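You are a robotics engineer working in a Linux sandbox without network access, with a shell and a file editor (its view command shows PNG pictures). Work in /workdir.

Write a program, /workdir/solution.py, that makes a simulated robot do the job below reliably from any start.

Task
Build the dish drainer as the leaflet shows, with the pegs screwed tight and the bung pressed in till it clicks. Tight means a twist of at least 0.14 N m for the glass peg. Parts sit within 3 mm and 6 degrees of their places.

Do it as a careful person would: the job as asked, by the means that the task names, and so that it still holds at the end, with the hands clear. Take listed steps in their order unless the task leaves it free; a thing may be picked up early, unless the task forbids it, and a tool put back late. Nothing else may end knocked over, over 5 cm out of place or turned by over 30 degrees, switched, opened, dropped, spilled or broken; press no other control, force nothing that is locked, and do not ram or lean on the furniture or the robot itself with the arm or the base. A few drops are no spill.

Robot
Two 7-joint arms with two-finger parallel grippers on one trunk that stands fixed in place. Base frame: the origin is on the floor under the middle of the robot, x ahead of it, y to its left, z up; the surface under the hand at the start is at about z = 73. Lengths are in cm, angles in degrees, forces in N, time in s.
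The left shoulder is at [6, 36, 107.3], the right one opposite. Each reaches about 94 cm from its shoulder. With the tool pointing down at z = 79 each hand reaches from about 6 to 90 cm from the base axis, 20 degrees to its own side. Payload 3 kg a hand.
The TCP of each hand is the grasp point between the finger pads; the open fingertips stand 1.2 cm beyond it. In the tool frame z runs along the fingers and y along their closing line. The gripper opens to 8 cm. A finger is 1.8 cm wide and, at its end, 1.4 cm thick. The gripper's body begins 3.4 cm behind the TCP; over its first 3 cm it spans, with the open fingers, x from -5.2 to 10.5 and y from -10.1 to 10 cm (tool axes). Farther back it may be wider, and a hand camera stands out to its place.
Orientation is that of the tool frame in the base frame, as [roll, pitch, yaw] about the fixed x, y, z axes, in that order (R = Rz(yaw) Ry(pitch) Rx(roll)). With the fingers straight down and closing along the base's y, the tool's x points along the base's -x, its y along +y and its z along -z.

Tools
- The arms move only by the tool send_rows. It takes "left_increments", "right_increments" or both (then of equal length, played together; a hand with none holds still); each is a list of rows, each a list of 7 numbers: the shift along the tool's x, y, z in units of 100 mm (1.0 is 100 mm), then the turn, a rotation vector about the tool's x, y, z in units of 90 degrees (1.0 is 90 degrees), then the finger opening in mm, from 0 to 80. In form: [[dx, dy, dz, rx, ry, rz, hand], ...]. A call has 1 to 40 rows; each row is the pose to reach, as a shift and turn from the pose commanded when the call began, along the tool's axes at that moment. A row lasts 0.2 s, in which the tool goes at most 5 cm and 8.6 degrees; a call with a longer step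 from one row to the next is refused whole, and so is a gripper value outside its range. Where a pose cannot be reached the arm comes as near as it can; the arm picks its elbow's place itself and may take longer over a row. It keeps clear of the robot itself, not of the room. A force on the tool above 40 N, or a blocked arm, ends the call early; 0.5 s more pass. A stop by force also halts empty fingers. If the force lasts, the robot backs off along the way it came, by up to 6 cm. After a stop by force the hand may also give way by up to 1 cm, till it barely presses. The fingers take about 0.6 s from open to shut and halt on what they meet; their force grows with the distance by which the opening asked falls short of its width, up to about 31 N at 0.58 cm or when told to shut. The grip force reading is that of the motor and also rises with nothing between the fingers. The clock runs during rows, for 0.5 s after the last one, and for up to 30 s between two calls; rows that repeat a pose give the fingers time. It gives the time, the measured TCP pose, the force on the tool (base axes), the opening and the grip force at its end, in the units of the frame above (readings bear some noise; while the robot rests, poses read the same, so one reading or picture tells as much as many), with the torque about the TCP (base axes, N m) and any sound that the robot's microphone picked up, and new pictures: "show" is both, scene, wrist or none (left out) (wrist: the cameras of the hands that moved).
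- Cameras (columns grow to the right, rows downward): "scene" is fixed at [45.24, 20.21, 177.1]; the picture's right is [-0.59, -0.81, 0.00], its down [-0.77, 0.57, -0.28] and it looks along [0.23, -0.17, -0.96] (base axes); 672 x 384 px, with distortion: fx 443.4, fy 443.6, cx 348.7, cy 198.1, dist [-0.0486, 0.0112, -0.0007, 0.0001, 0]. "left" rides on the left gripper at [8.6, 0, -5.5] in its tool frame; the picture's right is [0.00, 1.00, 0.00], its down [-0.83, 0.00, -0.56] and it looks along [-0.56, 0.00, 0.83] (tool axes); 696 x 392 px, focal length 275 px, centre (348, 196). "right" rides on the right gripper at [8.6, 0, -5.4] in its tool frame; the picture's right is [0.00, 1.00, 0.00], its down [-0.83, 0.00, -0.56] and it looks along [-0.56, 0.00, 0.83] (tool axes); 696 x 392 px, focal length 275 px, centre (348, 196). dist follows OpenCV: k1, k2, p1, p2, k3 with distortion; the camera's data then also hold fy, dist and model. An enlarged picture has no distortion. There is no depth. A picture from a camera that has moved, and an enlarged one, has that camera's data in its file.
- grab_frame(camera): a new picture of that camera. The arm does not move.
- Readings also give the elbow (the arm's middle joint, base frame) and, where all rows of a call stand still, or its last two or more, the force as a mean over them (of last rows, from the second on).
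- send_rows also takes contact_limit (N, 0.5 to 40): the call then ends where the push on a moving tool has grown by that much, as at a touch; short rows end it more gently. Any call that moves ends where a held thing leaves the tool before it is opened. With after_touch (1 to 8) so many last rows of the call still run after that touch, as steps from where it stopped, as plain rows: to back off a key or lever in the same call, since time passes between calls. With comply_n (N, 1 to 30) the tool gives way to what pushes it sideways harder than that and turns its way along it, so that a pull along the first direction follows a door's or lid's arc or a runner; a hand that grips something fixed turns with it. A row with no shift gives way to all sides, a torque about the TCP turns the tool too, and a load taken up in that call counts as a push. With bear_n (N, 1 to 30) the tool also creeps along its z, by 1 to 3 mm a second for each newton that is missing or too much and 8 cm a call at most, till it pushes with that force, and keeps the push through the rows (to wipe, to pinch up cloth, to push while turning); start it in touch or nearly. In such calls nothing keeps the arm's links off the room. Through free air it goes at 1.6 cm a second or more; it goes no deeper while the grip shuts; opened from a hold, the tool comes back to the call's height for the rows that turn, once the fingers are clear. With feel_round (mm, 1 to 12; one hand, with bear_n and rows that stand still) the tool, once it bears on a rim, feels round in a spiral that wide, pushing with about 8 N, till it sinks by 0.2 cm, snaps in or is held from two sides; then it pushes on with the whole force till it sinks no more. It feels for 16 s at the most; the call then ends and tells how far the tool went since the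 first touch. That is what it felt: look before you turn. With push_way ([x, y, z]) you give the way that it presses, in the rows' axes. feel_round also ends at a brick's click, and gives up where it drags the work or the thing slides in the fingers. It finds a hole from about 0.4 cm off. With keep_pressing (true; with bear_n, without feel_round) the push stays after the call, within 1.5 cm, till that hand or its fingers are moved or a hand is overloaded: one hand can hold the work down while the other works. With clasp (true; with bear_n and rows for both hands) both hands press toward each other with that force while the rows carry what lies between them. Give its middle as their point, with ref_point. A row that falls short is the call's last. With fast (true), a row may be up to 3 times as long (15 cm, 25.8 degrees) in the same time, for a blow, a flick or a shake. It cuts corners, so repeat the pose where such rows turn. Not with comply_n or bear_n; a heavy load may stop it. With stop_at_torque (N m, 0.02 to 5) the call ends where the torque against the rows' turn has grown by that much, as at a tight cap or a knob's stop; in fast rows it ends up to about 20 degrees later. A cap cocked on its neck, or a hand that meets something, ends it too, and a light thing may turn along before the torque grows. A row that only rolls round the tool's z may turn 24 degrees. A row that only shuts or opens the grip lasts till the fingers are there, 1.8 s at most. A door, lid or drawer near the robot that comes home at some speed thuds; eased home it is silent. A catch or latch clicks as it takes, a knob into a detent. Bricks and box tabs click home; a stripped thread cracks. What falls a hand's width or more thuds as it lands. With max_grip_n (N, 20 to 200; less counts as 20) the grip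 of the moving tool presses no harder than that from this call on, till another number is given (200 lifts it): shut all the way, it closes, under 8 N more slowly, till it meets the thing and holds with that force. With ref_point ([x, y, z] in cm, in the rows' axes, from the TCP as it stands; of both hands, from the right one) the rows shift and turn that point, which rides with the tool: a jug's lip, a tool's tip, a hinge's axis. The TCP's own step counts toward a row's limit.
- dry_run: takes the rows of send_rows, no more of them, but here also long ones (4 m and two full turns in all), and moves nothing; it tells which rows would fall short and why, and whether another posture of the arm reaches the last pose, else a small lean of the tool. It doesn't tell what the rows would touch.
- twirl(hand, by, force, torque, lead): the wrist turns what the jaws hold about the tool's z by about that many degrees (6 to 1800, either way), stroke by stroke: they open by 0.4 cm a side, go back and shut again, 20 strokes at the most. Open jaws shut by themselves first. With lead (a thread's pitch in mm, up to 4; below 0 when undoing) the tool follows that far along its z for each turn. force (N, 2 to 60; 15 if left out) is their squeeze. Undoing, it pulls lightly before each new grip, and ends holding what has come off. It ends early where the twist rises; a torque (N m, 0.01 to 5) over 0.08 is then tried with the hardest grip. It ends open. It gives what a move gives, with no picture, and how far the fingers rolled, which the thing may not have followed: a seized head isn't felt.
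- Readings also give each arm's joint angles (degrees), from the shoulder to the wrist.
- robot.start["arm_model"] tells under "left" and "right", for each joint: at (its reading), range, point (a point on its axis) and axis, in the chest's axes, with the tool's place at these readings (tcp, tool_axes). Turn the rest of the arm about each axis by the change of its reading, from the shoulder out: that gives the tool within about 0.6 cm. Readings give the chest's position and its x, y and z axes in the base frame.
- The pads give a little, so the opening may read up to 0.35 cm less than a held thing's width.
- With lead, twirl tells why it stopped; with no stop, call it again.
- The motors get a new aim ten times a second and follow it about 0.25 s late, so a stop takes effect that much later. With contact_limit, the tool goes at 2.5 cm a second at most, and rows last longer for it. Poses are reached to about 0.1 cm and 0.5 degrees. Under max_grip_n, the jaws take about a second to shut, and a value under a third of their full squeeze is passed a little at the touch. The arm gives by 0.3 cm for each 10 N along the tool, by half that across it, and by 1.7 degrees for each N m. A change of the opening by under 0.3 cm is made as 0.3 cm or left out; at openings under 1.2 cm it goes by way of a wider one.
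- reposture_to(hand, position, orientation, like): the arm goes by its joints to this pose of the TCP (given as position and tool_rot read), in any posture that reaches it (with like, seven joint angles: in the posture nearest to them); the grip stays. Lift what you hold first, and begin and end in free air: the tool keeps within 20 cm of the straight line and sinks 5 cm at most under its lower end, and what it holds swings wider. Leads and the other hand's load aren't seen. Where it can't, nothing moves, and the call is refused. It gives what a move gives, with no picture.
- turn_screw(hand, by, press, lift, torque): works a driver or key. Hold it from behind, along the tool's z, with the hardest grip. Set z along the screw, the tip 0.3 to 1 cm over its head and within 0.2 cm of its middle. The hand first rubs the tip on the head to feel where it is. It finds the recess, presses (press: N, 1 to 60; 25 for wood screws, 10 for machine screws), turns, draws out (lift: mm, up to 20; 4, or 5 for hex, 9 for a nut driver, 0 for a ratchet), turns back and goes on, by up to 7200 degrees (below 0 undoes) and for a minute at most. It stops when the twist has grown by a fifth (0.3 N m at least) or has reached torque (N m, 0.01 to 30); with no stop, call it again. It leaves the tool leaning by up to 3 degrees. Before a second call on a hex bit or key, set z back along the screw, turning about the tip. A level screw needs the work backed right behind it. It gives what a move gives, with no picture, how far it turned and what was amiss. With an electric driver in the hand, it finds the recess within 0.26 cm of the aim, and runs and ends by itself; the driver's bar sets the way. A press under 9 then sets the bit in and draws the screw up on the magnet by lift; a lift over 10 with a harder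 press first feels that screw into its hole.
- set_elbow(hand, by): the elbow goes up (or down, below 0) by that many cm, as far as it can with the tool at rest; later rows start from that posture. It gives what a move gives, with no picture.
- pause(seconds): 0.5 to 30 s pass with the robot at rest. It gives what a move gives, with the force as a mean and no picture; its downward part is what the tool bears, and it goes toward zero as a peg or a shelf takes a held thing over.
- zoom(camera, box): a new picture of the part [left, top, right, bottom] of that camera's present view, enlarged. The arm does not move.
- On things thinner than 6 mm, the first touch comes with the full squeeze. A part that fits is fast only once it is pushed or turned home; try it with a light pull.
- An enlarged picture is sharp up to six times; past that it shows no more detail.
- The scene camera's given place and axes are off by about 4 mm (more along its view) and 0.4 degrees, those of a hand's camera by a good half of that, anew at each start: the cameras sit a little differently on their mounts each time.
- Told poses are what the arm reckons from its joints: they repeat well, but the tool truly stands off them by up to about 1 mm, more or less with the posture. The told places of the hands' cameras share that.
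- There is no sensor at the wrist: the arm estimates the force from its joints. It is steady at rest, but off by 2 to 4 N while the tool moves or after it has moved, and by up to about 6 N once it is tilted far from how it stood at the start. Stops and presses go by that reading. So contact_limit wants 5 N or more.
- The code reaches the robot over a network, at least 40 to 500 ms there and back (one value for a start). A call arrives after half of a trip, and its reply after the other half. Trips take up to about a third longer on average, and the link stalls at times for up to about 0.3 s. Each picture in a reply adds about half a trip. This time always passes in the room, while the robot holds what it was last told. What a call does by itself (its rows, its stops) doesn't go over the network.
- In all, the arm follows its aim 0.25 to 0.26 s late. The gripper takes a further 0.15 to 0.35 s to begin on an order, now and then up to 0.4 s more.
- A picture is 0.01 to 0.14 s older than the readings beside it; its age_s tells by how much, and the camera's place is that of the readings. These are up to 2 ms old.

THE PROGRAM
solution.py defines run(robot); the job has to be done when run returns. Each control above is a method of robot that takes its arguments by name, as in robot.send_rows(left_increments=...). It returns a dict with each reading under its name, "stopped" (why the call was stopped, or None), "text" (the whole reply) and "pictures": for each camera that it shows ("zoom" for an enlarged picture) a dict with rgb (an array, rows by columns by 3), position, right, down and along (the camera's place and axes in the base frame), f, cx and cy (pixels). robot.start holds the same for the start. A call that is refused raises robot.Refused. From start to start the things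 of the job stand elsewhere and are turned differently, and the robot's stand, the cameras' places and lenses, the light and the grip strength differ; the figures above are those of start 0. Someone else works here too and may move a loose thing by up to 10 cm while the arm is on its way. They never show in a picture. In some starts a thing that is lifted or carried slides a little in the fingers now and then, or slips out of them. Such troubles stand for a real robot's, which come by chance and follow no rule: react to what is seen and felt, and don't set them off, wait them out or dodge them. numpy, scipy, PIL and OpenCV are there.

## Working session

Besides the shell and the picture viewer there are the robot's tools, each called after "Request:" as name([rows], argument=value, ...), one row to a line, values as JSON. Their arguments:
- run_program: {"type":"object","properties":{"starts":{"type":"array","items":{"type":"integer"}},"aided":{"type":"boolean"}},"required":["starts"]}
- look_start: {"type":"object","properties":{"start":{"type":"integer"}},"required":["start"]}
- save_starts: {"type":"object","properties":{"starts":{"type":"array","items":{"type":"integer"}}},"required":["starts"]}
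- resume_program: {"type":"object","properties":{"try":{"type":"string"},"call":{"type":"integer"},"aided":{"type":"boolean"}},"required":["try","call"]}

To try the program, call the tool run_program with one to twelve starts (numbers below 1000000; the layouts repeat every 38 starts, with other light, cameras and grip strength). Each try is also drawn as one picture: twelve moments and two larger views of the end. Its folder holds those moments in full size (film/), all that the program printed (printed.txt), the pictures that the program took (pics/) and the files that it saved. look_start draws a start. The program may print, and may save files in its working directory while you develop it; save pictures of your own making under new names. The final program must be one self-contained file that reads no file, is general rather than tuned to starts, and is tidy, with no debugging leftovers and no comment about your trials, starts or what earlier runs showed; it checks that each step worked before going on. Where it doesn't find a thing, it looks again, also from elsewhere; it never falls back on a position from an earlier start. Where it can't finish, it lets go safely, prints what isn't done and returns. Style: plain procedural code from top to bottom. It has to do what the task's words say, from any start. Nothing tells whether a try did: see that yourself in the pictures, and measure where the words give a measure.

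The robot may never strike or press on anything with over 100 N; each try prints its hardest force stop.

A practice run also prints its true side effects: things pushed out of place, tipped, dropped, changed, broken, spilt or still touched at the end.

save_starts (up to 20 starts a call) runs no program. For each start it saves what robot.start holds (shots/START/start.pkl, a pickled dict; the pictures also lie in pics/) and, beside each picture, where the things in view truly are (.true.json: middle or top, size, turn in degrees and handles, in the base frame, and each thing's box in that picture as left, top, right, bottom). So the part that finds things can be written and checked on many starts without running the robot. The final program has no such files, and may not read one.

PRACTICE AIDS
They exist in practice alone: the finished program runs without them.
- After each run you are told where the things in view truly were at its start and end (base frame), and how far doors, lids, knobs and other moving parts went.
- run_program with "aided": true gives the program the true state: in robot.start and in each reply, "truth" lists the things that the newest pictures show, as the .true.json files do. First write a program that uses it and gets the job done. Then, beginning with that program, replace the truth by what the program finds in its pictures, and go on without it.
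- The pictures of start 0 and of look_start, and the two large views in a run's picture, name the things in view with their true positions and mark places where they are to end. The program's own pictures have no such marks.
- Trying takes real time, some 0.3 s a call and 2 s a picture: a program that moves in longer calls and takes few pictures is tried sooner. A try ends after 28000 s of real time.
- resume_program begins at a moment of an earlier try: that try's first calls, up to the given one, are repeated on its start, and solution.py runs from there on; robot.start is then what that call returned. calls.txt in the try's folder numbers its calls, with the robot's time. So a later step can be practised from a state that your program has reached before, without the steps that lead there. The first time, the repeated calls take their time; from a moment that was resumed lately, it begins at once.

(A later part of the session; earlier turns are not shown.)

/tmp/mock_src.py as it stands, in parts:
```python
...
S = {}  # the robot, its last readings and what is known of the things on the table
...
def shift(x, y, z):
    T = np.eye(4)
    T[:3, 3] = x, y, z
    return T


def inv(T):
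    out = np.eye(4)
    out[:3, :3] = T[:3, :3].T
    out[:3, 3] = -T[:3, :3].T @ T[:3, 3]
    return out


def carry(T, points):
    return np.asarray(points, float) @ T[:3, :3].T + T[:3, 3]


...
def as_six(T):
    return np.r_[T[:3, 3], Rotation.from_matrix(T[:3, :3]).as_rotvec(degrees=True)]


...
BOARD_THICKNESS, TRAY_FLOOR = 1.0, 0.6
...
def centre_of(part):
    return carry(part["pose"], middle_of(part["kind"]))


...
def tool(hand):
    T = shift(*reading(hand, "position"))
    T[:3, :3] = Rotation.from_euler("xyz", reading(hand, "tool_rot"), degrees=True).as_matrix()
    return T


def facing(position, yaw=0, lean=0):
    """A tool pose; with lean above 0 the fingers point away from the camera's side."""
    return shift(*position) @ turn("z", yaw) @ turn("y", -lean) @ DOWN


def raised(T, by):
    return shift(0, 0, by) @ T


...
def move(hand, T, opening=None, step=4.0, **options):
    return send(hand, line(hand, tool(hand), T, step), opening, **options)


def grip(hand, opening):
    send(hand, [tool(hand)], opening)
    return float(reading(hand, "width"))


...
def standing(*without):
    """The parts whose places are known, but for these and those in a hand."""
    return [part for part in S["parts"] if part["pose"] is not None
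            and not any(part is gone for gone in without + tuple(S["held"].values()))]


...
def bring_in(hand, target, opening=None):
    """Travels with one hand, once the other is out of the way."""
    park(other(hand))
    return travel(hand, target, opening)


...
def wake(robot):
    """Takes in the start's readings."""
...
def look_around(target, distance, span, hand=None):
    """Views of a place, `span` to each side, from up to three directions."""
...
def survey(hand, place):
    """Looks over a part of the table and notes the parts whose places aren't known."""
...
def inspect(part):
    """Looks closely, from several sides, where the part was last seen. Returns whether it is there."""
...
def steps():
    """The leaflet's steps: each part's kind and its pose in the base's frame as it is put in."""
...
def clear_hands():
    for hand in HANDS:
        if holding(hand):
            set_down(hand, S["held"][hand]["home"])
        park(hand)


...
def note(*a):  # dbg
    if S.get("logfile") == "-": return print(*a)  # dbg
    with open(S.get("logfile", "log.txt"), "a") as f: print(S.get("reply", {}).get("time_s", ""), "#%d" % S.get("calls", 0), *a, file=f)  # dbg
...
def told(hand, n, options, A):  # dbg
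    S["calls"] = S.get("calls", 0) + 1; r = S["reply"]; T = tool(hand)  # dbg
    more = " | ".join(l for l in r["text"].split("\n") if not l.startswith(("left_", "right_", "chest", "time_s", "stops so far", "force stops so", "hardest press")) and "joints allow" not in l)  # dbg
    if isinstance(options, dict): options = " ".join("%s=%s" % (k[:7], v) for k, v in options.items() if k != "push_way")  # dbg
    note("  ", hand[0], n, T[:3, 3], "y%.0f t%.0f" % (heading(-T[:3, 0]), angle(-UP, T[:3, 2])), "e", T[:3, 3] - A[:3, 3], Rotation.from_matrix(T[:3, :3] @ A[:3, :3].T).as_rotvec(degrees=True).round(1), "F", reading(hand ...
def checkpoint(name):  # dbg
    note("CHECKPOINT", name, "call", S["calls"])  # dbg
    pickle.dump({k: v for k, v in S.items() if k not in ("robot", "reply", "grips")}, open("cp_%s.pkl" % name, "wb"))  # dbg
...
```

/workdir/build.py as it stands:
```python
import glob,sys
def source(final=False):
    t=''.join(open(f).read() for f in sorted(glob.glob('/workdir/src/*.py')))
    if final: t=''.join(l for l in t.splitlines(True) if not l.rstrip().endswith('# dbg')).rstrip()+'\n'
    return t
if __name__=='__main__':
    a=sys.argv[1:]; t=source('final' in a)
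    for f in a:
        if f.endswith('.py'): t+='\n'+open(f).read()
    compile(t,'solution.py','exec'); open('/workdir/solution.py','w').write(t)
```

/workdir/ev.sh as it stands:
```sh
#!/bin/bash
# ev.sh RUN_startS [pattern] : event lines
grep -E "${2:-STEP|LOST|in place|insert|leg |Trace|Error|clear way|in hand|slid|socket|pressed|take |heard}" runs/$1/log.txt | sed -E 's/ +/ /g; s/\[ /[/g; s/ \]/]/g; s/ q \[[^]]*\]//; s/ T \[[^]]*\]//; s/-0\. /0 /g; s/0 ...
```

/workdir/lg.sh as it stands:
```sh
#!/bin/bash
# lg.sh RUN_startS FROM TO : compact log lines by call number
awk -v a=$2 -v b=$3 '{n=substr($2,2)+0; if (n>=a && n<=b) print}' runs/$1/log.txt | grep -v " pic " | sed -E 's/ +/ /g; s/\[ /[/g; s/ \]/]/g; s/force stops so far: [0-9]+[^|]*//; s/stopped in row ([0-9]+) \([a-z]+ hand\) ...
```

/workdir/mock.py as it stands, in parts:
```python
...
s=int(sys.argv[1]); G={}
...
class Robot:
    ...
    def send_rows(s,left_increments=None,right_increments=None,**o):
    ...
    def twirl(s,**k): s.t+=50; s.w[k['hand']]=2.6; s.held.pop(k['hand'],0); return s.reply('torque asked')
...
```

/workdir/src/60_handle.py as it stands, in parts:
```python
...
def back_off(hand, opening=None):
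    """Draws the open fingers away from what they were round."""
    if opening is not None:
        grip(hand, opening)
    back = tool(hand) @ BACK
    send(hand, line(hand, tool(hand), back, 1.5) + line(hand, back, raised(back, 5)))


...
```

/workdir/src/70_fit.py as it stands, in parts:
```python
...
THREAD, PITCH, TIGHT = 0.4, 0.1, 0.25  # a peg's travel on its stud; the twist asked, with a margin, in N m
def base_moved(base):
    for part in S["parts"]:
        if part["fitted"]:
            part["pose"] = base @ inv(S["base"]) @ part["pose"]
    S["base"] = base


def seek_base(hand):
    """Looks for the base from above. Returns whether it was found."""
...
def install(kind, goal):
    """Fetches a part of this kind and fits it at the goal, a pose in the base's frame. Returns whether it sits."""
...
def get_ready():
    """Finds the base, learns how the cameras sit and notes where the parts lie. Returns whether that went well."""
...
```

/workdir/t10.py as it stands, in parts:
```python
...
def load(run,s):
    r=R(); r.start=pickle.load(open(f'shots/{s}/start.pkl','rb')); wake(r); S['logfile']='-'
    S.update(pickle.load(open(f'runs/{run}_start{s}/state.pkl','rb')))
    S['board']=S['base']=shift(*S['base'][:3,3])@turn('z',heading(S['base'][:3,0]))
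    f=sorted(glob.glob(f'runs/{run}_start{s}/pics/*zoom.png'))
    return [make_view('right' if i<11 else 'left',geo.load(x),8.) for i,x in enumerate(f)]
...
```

```bash
cd /workdir; grep -n "LOST" runs/*/log.txt | cut -c1-200; grep -c "slid?" runs/01[3-6]*/log.txt | grep -v ":0" | tr '\n' ' '
```

```text
runs/010_start7/log.txt:253:326.2 #155 LOST rail stopped in row 4 (right hand): the held thing left the tool; the commanded pose is now the measured one
runs/013_start4/log.txt:363:790.6 #232 LOST hoop stopped in row 4 (left hand): the held thing left the tool; the commanded pose is now the measured one
runs/014_start13/log.txt:346:344.8 #229 LOST hoop None
runs/014_start7/log.txt:291:286.4 #191 LOST hoop None
runs/016_start11/log.txt:88:123.7 #61 LOST rail stopped in row 4 (left hand): the held thing left the tool; the commanded pose is now the measured one
runs/016_start19/log.txt:127:191.8 #86 LOST peg stopped in row 4 (right hand): the held thing left the tool; the commanded pose is now the measured one
runs/016_start7/log.txt:119:151.9 #79 LOST rail stopped in row 7 (right hand): the held thing left the tool; the commanded pose is now the measured one
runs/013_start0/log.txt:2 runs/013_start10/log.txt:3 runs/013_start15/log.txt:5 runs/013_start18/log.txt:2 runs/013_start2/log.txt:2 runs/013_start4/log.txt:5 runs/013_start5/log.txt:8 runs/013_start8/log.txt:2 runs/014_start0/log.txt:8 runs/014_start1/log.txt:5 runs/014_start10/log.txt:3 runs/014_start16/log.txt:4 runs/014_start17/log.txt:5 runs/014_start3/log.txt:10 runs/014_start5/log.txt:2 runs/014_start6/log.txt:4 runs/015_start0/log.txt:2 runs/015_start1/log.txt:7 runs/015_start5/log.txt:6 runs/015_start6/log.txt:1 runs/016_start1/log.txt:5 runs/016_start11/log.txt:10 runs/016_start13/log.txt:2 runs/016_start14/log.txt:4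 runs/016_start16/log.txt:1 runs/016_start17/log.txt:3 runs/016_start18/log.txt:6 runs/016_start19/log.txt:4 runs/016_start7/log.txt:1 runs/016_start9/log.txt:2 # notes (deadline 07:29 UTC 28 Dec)
```

```bash
cd /workdir
./lg.sh 010_start7 153 155 170; echo; ./lg.sh 013_start4 229 233 170;  ./ev.sh 013_start4 | grep -A12 "LOST" | cut -c1-150; echo; ./lg.sh 016_start11 60 61 170; ./ev.sh 016_start11 | grep -A5 "LOST"; echo; ./lg.sh 016_start19 84 86 170; ./ev.sh 016_start19 | grep -A8 "LOST"; echo;  ./lg.sh 016_start7 77 79 170; ./ev.sh 016_start7 | grep -A5 "LOST"; echo; ./lg.sh 014_start13 226 229 170; ./lg.sh 014_start7 188 191 170
```

```text
323.8 #153 r 6 [67.49 -23.5 75.76] tilt0 e [0 -0.06 -0.04] [0.2 0.1 0] F [-0.7 1.5 0.2] w 3.65 {'contact_limit': 8} 
324.8 #154 r 1 [67.49 -23.51 75.76] tilt0 e [0 -0.07 -0.04] [0.2 0 0] F [-0.7 1.5 0.2] w 2.18 
326.2 #155 r 4 [67.5 -23.51 78.75] tilt0 e [0.01 -0.07 -0.05] [0.2 0.1 0] F [-1.1 0.4 0.5] w 0.0 stopped in row 4 (right hand): the held thing left the tool; the commande
326.2 #155 LOST rail stopped in row 4 (right hand): the held thing left the tool; the commanded pose is now the measured one

785.5 #229 l 2 [74.35 28.25 86.15] y-0 t0 e [-0.02 0 0.06] [0.1 0.1 -0.1] F [-0.2 0.5 1.7] w 1.96 
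787.5 #230 l 7 [74.36 28.24 83.1] y0 t0 e [-0.01 -0.01 0.01] [-0.1 0 0.2] F [-0.1 0 2.6] w 1.96 contact=8 
788.9 #231 l 1 [74.35 28.24 83.1] y0 t0 e [-0.01 0 0] [0 0 0] F [-0.2 -0.1 2.4] w 0.46 
790.6 #232 l 4 [74.35 28.23 86.08] y0 t0 e [0 -0.01 -0.02] [0 0 -0] F [0.2 1.6 -1.] w 0.0 stopped in row 4 (left hand): the held thing left the tool; the commanded pose i
790.6 #232 LOST hoop stopped in row 4 (left hand): the held thing left the tool; the commanded pose is now the measured one
792.6 #233 l 7 [72.32 40.84 100.23] y-80 t0 e [-0.01 0.05 0.03] [-0.2 0 -0.3] F [-0.4 1. 1.6] w 8.0 fast=True 
#232 LOST hoop stopped in row 4 (left hand): the held thing left the tool; the commanded pose is now the measured one
#245 leg hoop left 4.6 True [74.35 28.5 83.14 0 0 0 -0.03] [66.54 10.25 84.72 0 0 0 -0.78]
#247 take hoop left q0.71 [0.18 0 0 -0.13 -0.01 -0.16] [74.53 28.5 74.61]
#253 in hand hoop q0.94 [0 0.02 0.04 1.82 -0.34 -0.11]
#253 socket q1.00 [0.01 -0.03 0 0 0 0.01]
#257 insert hoop short 0.21 of 1.4
#258 insert pushed short 0.20 0
#261 in place hoop q0.90 [-0.01 0.01 -0.16 -4.43 -0.07 0.14]
#261 STEP 9 hoop
#261 leg hoop left 4.7 True [74.31 25.02 83.11 0 0 0 -0.15] [66.59 13.5 84.72 0 0 0 -0.8]
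#263 take hoop left q0.91 [0.05 0.04 -0.01 -0.04 -0.03 0.1] [74.36 25.06 74.57]
#269 in hand hoop q0.95 [-0.02 0.01 0.04 0.38 -0.28 0]
#269 socket q0.20 [0.04 -0.01 0 0 0 -0.01]

122.3 #60 l 0 [51.58 3.57 77.49] y-90 t0 e [0 0 0] [0 0 0] F [-0.3 0 -1.2] w 2.16 set_elbow left hand out of reach, approached as far as the arm can: row 1
123.7 #61 l 11 [59.41 4.67 81.64] y-90 t0 e [-17.61 -2.36 0.1] [-0.1 0 0.6] F [-0.8 -0.5 0.8] w 0.0 stopped in row 4 (left hand): the held thing left the tool; the comman
123.7 #61 LOST rail stopped in row 4 (left hand): the held thing left the tool; the commanded pose is now the measured one
#61 LOST rail stopped in row 4 (left hand): the held thing left the tool; the commanded pose is now the measured one
#73 leg rail left 6.4 True [52.74 3.65 74.48 0 0 0 -79.7] [77.02 7.02 77.08 0 0 0 -90.06]
#75 take rail left q0.99 [-0.01 -0.01 0.01 0 0.1 0.04] [52.73 3.66 72.99]
#82 in hand rail q0.93 [-0.05 0 0.01 0.01 0.06 -0.15]
#82 socket q0.00 [0 0 0 0 0 0]
#86 insert rail short 1.34 of 2.9

188.5 #84 r 1 [77.47 -30.05 81.37] y1 t0 e [0.02 0 -0.11] [0 0 0] F [0 -1.4 -1.4] w 1.77 
190.1 #85 r 4 [77.53 -30.04 84.45] y1 t0 e [0.06 0.01 0.08] [0 0 -0] F [1.8 0 -3.] w 1.77 
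191.8 #86 r 16 [74.33 -23.95 84.91] y8 t0 e [18.87 -35.42 2.45] [-0.1 0 -37.4] F [0.2 -0.4 -2.2] w 0.0 stopped in row 4 (right hand): the held thing left the tool; the co
191.8 #86 LOST peg stopped in row 4 (right hand): the held thing left the tool; the commanded pose is now the measured one
191.8 #86 leg rail right 5.8 True [77.49 -23.53 75.81 0 0 0 -0.08] [66.46 7.17 77.41 0 0 0 90.22]
#86 LOST peg stopped in row 4 (right hand): the held thing left the tool; the commanded pose is now the measured one
#86 leg rail right 5.8 True [77.49 -23.53 75.81 0 0 0 -0.08] [66.46 7.17 77.41 0 0 0 90.22]
#88 take rail right q0.99 [-0.02 -0.05 0.01 0 -0.11 -0.05] [77.5 -23.48 74.02]
#106 clear way peg [77.54 -29.91 78.29] True
#109 take peg right q0.91 [-0.06 0.06 0 0.05 0.05 -0.19] [77.45 -29.94 73.99]
#115 in hand peg q0.85 [0 0.01 0.05 -0.22 -0.06 0.01]
#119 leg rail right 5.8 True [77.49 -23.53 75.79 0 0 0 -0.11] [66.46 7.17 77.41 0 0 0 90.22]
#121 take rail right q0.97 [-0.01 -0.03 0.02 0.01 -0.05 -0.01] [77.5 -23.49 74.01]
#127 in hand rail q0.93 [0.03 0 0.01 0 -0.08 -0.09]

148.7 #77 r 1 [38.49 11.58 74.76] y60 t0 e [-0.01 0 -0.01] [0 0 0] F [0.2 1.3 1.5] w 2.18 
150.1 #78 r 4 [38.51 11.56 77.8] y60 t0 e [0.02 -0.02 0.04] [0 0 -0.1] F [-0.9 1.1 0.4] w 2.18 
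151.9 #79 r 9 [54.04 8.63 81.71] y81 t0 e [-7.24 1.6 -0.05] [0.2 0.4 -8.9] F [-0.6 -0.9 0.7] w 0.0 stopped in row 7 (right hand): the held thing left the tool; the comman
151.9 #79 LOST rail stopped in row 7 (right hand): the held thing left the tool; the commanded pose is now the measured one
#79 LOST rail stopped in row 7 (right hand): the held thing left the tool; the commanded pose is now the measured one
#92 leg rail right 6.0 True [47.34 9.82 74.81 0 0 0 74.5] [61.28 7.09 77.41 0 0 0 89.97]
#95 take rail right q0.99 [-0.09 -0.23 0.01 0 -0.06 -0] [47.14 9.97 73.02]
#101 in hand rail q0.92 [0.07 0 0 -0.01 -0.39 0.07]
#101 socket q0.00 [0 0 0 0 0 0]
#105 insert rail short 1.98 of 2.9

341.9 #226 l 1 [66.49 7.24 85.46] y-0 t0 e [0 -0.01 0] [0 0 0] F [-0.2 -0.8 -0.1] w 0.46 
342.6 #227 l 1 [66.39 7.32 85.52] y-1 t0 e [-0.03 0.01 -0.07] [-0.1 -0.3 -0.4] F [1.7 -1.2 -1.6] w 0.46 
343.9 #228 l 4 [66.41 7.28 88.33] y-0 t0 e [-0.01 -0.03 0.04] [-0.3 0.3 0.1] F [0.7 -0.9 -1.5] w 0.0 stopped in row 4 (left hand): the held thing left the tool; the comma
344.8 #229 l 2 [66.39 7.29 88.2] y-0 t0 e [-0.03 -0.02 0.01] [-0.2 -0.1 0.1] F [0.6 -1.1 -0.4] w 0.0 
344.8 #229 LOST hoop None
344.8 #229 NOT IN
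283.2 #188 l 1 [66.55 7.31 84.74] y0 t1 e [0.01 0.02 -0.01] [0 0 0] F [2. -1.2 0.6] w 0.48 
284.2 #189 l 2 [66.59 7.13 85.03] y0 t0 e [0.01 -0.06 -0.01] [-0.2 0.1 0.1] F [0.7 -0.8 -0.4] w 0.48 
285.4 #190 l 4 [66.52 7.2 87.81] y0 t0 e [-0.06 0.01 0.07] [-0.2 0 0.1] F [1. -0.6 -0.1] w 0.0 stopped in row 4 (left hand): the held thing left the tool; the commanded p
286.4 #191 l 2 [66.52 7.19 87.61] y0 t0 e [-0.06 0 -0.03] [-0.2 0.1 0.1] F [0.3 0.3 0.3] w 0.0 
286.4 #191 LOST hoop None
286.4 #191 NOT IN
```

```bash
cd /workdir; cat src/40_look.py | sed -n 1,75p; cat t17.py; python3 -c "
import json;d=json.load(open('shots/5/pics/000_scene.true.json'));print(d.keys());[print(t) for t in d['things'][:3]]"
```

```text
# ---------------------------------------------------------------- looking

def snap(hand, box=(0, 0, 696, 392)):
    picture = S["robot"].zoom(camera=hand, box=[int(round(b)) for b in box])["pictures"]["zoom"]
    view = make_view(hand, picture, float(reading(hand, "width")))
    keep(view)  # dbg
    return view


def look(hand, points, most=4.0):
    """A picture that is enlarged, by `most` at the most, to show these points."""
    size = np.array([696, 392])
    whole = {"hand": hand, "tool": tool(hand), "f": S["focal"][hand], "centre": size / 2}
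    pixels = np.clip(project(whole, points), 0, size)
    low, high = pixels.min(0), pixels.max(0)
    half = size / 2 * np.clip(np.max((high - low + 30) / size), 1 / most, 1)
    middle = np.clip((low + high) / 2, half, size - half)
    return snap(hand, np.r_[middle - half, middle + half])


def viewpoint(hand, target, distance, yaw=0, lean=0):
    """The tool pose at which the camera has the target in the middle of its picture."""
    T = facing((0, 0, 0), yaw, lean)
    return shift(*(target - carry(T @ S["mount"][hand], (0, 0, distance)))) @ T


def find_base(view):
    """The base's pose, or None: where a white rim of its size has the blue-grey board all round it."""
    chance = np.random.default_rng(0)
    hidden = hidden_mask(view) > 0
    board, white = mask_of(view, "board"), mask_of(view, "white")
    contrast = np.where(hidden, 0, board - white).astype(np.float32)
    along = np.linspace(0, 1, 8)[:, None, None]
    corners = block((-1, 1), (-1, 1), (1,))[[0, 1, 3, 2]]
    ring = (corners + along * (np.roll(corners, 1, 0) - corners)).reshape(-1, 3)
    points = np.vstack([ring * (10.7, 17.2, 1.2), ring * (8.7, 15.2, 1.2), ring * (4, 10, 1.2)])
    weights = np.repeat([1, -0.7, -0.3], len(ring)) / len(ring)
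    x = np.zeros((1, 6))
    for scale in 0.5 ** np.arange(6):
        x = np.repeat(x, 6000 // len(x), 0)
        x[:, [0, 1, 5]] += chance.uniform(-1, 1, (len(x), 3)) * scale * np.array([14, 14, 25])
        T = S["base"] @ poses_of(UPRIGHT, x)
        pixels = np.clip(project(view, points @ T[:, :3, :3].transpose(0, 2, 1) + T[:, None, :3, 3]), -9, 999)
        x = x[np.argsort(-sample(contrast, pixels) @ weights)[:20]]
    if not S["mapped"]:
        S["board"] = S["base"] @ nudge(x[0])
    T, quality = fit(BASE, S["base"] @ nudge(x[0]), [view], [2, 2, 0.5, 0, 0, 3], 1.2)
    note("find base q%.2f" % quality, as_six(T))  # dbg
    return T if quality > 0.5 else None


def pad_edges(view):
    """The edges of the black finger pads, whose places are known: (points, normals, material) in groups."""
    groups = []
    for side in (-1, 1):
        def at(x, y, z):
            return np.array([[x, side * (view["width"] / 2 + y), z]])
        for start, end, inside in ((at(0.865, 0.94, -0.3), at(0.865, 0.94, 0.7), at(0.865, 0.5, 0)),
                                   (at(-0.7, 0.8, -0.577), at(0.7, 0.8, -0.577), at(0, 0.5, -0.577)),
                                   (at(0.865, 0.35, 0.964), at(0.865, 0.85, 0.964), at(0.865, 0.5, 0)),
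                                   (at(-0.852, 0.35, -0.556), at(-0.852, 0.75, -0.556), at(0, 0.5, -0.577))):
            points, normals = walk(view, view["tool"], start, end, project(view, carry(view["tool"], inside[0])), 5)
            pixels = project(view, carry(view["tool"], points))
            keep = np.all((pixels > 5) & (pixels < np.array(view["rgb"].shape[1::-1]) - 6), axis=1)
            if keep.any():
                groups.append((points[keep], normals[keep], "dark"))
    return groups


def rough_shift(hand, pad_views):
    """The shift of the camera from its told place at which the pads' edges are darker inside than outside."""
    S["mount"][hand] = S["told_mount"][hand]
    shifts = block(*[np.linspace(-most, most, 31) for most in (0.9, 0.9, 1.5)])
from t10 import *
def views(run,s,cp='ready'):
    """tag -> view, for a run made with the dev build"""
    r=R(); r.start=pickle.load(open(f'shots/{s}/start.pkl','rb')); wake(r)
    S.update(pickle.load(open(f'runs/{run}_start{s}/cp_{cp}.pkl','rb'))); S['logfile']='-'; S.setdefault('board',S['base'])
    f=sorted(glob.glob(f'runs/{run}_start{s}/pics/*zoom.png')); L=[l.split() for l in open(f'runs/{run}_start{s}/log.txt') if ' pic ' in l]
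    D={int(l[4][1:]):(l[3],x,float(l[-1])) for l,x in zip(L,f)}
    return lambda n: make_view(D[n][0],geo.load(D[n][1]),D[n][2])
if __name__=='__main__':
    ims=[]
    for run,s,n in (('009',0,87),('010',7,355)):
        v=views(run,s)(n); im=np.clip(v['rgb']*1.2,0,255).astype(np.uint8)[170:392,270:430,::-1]; k=4
        im=cv2.resize(im,None,fx=k,fy=k,interpolation=cv2.INTER_CUBIC)
        T=v['tool']@inv(facing((0,0,7.5)))
        for r,z in ((.9,0),(.9,7.22),(.93,8.28),(.79,8.6)):
            for p in project(v,carry(T,circle(r,z,40))): cv2.circle(im,tuple(np.round((p-(270,170)+.5)*k-.5).astype(int)),1,(255,0,255),-1)
        ims.append(im)
    cv2.imwrite('v/a.png',np.hstack(ims))
dict_keys(['time_s', 'things'])
{'name': 'beech rail', 'centre': [67.5, -27.7, 75.0], 'size': [23.0, 2.2, 2.0], 'yaw': 0.0, 'tilt': 0, 'foot_top_z': [74.0, 76.0], 'box': [332, 92, 404, 156]}
{'name': 'beech rail', 'centre': [67.5, -33.5, 75.0], 'size': [23.0, 2.2, 2.0], 'yaw': 0.0, 'tilt': 0, 'foot_top_z': [74.0, 76.0], 'box': [347, 78, 418, 141]}
{'name': 'plate hoop', 'centre': [74.5, 27.9, 78.8], 'size': [0.6, 11.8, 8.8], 'yaw': -90.0, 'tilt': 0, 'foot_top_z': [74.4, 83.2], 'box': [160, 237, 200, 277]}
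```

```bash
cd /workdir; cat > e12.py <<'E'
# drop experiment: parts are let go on their way, to see where they land and whether they are recovered
DROPS = {"rail": 0, "peg": 1, "hoop": 2, "bung": 1, "holder": 1, "divider": 1}
NAMES = {"rail": "rail", "peg": "peg", "hoop": "hoop", "bung": "bung", "holder": "holder", "divider": "divider"}
_take, _send, _screw, _draw, _locate = take, send, screw, draw_nearer, locate
def take(part, leg, lift=3):
    ok = _take(part, leg, lift)
    S["drop"] = None
    if ok and lift and not part.get("dropped") and S["step"] in S["plan"] and part["kind"] == S["kind"]:
        S["plan"].remove(S["step"]); S["drop"] = S["rng"].uniform(0.5, 14); part["dropped"] = True
    return ok
def send(hand, poses, opening=None, **options):
    if S.get("drop") is None or hand not in S["held"] or not poses:
        return _send(hand, poses, opening, **options)
    way = np.cumsum(np.linalg.norm(np.diff([T[:3, 3] for T in [tool(hand)] + poses], axis=0), axis=1))
    i = min(int(np.searchsorted(way, S["drop"])), len(poses) - 1, 9); part = S["held"][hand]; start = tool(hand)
    rows = [list(as_six(inv(start) @ T) / (10, 10, 10, 90, 90, 90)) + [0 if k < i - 1 else min(80, 10 * part["width"] + 25)] for k, T in enumerate(poses[:i + 3])]
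    S["reply"] = S["robot"].send_rows(**{hand + "_increments": rows}); told(hand, len(rows), "DROP", start)
    note("DROP", part["kind"], "at %.1f" % S["drop"], poses[i][:3, 3]); S["drop"] = None
    _send(hand, [raised(tool(hand), 3)]); grip(hand, 0); S["just"] = part["kind"]
    return False
def locate(part):
    if S.pop("just", None):
        k = part["kind"]; views = look_around(part["seen"], 38, 30)
        cands = [t for t in S.get("truth", []) if k in t["name"] and all(np.linalg.norm(centre_of(p) - t["centre"]) > 1.2 for p in standing(part))]
        for t in cands[:1]:
            note("LANDED", k, np.array(t["centre"]) - S["board"][:3, 3], "abs", t["centre"], "yaw", t["yaw"], "tilt", t["tilt"], t["foot_top_z"])
            look_around(np.array(t["centre"], float), 24, 9)
        checkpoint("d%d" % S["calls"])
    places = [(x, y, 0) for x in (0, -24) for y in (-30, 0, 30)]
    last = carry(inv(S["board"]), part["seen"] if part["seen"] is not None else S["board"][:3, 3]) * (1, 1, 0)
    for place in [last] + sorted(places, key=lambda place: np.linalg.norm(place - last))[:1]:
        part["pose"] = None; survey(None, place)
        if part["pose"] is not None and inspect(part): return True
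    return False
def screw(hand):
    S["reply"] = S["robot"].twirl(hand=hand, by=300, force=15, torque=TIGHT, lead=1); told(hand, 0, "twirl", tool(hand))
    S["screws"] = S.get("screws", 0) + 1
    return S["screws"] != 2
def draw_nearer():
    _draw()
    if S["board"][0, 3] > 75 and S["board"][1, 3] > 7:
        behind_rim = S["base"] @ facing((-7.4, 0, TRAY_FLOOR + 1.5)); hand = "left"; by = 1.5
        bring_in(hand, raised(behind_rim, 4), 5.0); move(hand, behind_rim, step=0.5, contact_limit=7)
        move(hand, tool(hand) @ shift(by + 0.7, 0, 0), step=0.4, contact_limit=20); move(hand, tool(hand) @ shift(-0.5, 0, 0)); back_off(hand)
        base_moved(S["base"] @ shift(-by, 0, 0)); seek_base(hand)
class Spy:
    def __init__(s, r): s.r = r
    def __getattr__(s, n): return getattr(s.r, n)
    def zoom(s, **k):
        r = s.r.zoom(**k); t = r.get("truth") or []
        t = t.get("things", t) if isinstance(t, dict) else t
        if isinstance(t, dict): t = sum([v.get("things", v) if isinstance(v, dict) else v for v in t.values()], [])
        S["truth"] = t
        import json; open("truth.txt", "a").write(json.dumps([S.get("calls", 0) + 1, t]) + "\n")
        return r
def run(robot):
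    try:
        wake(robot); S["robot"] = Spy(robot); get_ready(); checkpoint("ready"); draw_nearer()
        rng = S["rng"] = np.random.default_rng(int(S["base"][0, 3] * 1000) + 1)
        S["plan"] = [int(rng.integers(2, 6))] + [int(x) for x in 6 + rng.permutation(5)[:2]] + [11, 12, 13]
        if S["board"][0, 3] > 75 and 2 < S["board"][1, 3] < 5: S["plan"].remove(11)
        bad = []
        for n, (kind, goal) in enumerate(steps()):
            S["step"], S["kind"] = n, kind
            try: ok = install(kind, goal)
            except Exception: ok = False; note(traceback.format_exc())
            note("STEP", n, kind, ok); checkpoint("s%d" % n)
            if not ok: bad.append(kind); clear_hands()
            if not ok and kind in ("rail", "holder"): break
        print(bad); clear_hands()
    except Exception:
        note(traceback.format_exc()); print(traceback.format_exc()[-200:])
E
timeout 550 python3 mock.py 0 e12.py; grep "STEP\|DROP \|Error\|Trace" /tmp/mock/log.txt | cut -c1-120
```

```text
[]
sim 875 s, calls 492, cpu 32 s strained rows: 0
63.5 #54 STEP 0 rail True
87.8 #69 STEP 1 rail True
98.2 #76    r 6 [ 77.47 -17.2   87.5 ] y10 t0 e [-0.93 17.8   3.  ] [-0. -0. 10.] F [0. 0. 0.] T [0. 0. 0.] w 4.3 q [ 10
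98.2 #76 DROP peg at 10.2 [ 77.93 -26.1   87.5 ]
188.7 #111 STEP 2 peg True
333.8 #149 STEP 3 peg True
402.7 #164 STEP 4 peg True
471.6 #178 STEP 5 peg True
498.3 #197 STEP 6 hoop True
508.5 #205    l 6 [76.5  18.11 92.94] y-0 t0 e [ -3.   -11.59   7.01] [-0. -0. -0.] F [0. 0. 0.] T [0. 0. 0.] w 3.07 q [
508.5 #205 DROP hoop at 9.7 [78.5  25.84 92.94]
554.2 #243 STEP 7 hoop True
577.6 #259 STEP 8 hoop True
600.4 #275 STEP 9 hoop True
609.2 #282    l 3 [79.5  20.1  96.23] y-0 t0 e [ 0.   0.  10.3] [ 0. -0.  0.] F [0. 0. 0.] T [0. 0. 0.] w 3.07 q [ 18  1
609.2 #282 DROP hoop at 0.6 [79.5  20.1  89.36]
658.3 #322 STEP 10 hoop True
677.2 #336    r 3 [ 75.85 -38.73  84.3 ] y-4 t0 e [0.  0.  5.3] [0. 0. 0.] F [0. 0. 0.] T [0. 0. 0.] w 4.9 q [ 10 -18   
677.2 #336 DROP bung at 1.0 [ 75.85 -38.73  81.65]
725.8 #373 STEP 11 bung True
737.3 #383    l 3 [61.3 32.1 94.3] y61 t0 e [0.  0.  8.9] [0. 0. 0.] F [0. 0. 0.] T [0. 0. 0.] w 8.0 q [ 18  14   4 110 
737.3 #383 DROP holder at 1.0 [61.3  32.1  89.85]
807.6 #444 STEP 12 holder True
818.9 #453    l 4 [64.31 21.3  97.82] y-0 t23 e [ 0.    0.   10.65] [0. 0. 0.] F [0. 0. 0.] T [0. 0. 0.] w 7.4 q [ 18  1
818.9 #453 DROP divider at 4.7 [64.31 21.3  94.27]
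870.6 #489 STEP 13 divider True
```

```bash
cd /workdir; python3 build.py e12.py
```

```text
(no output)
```

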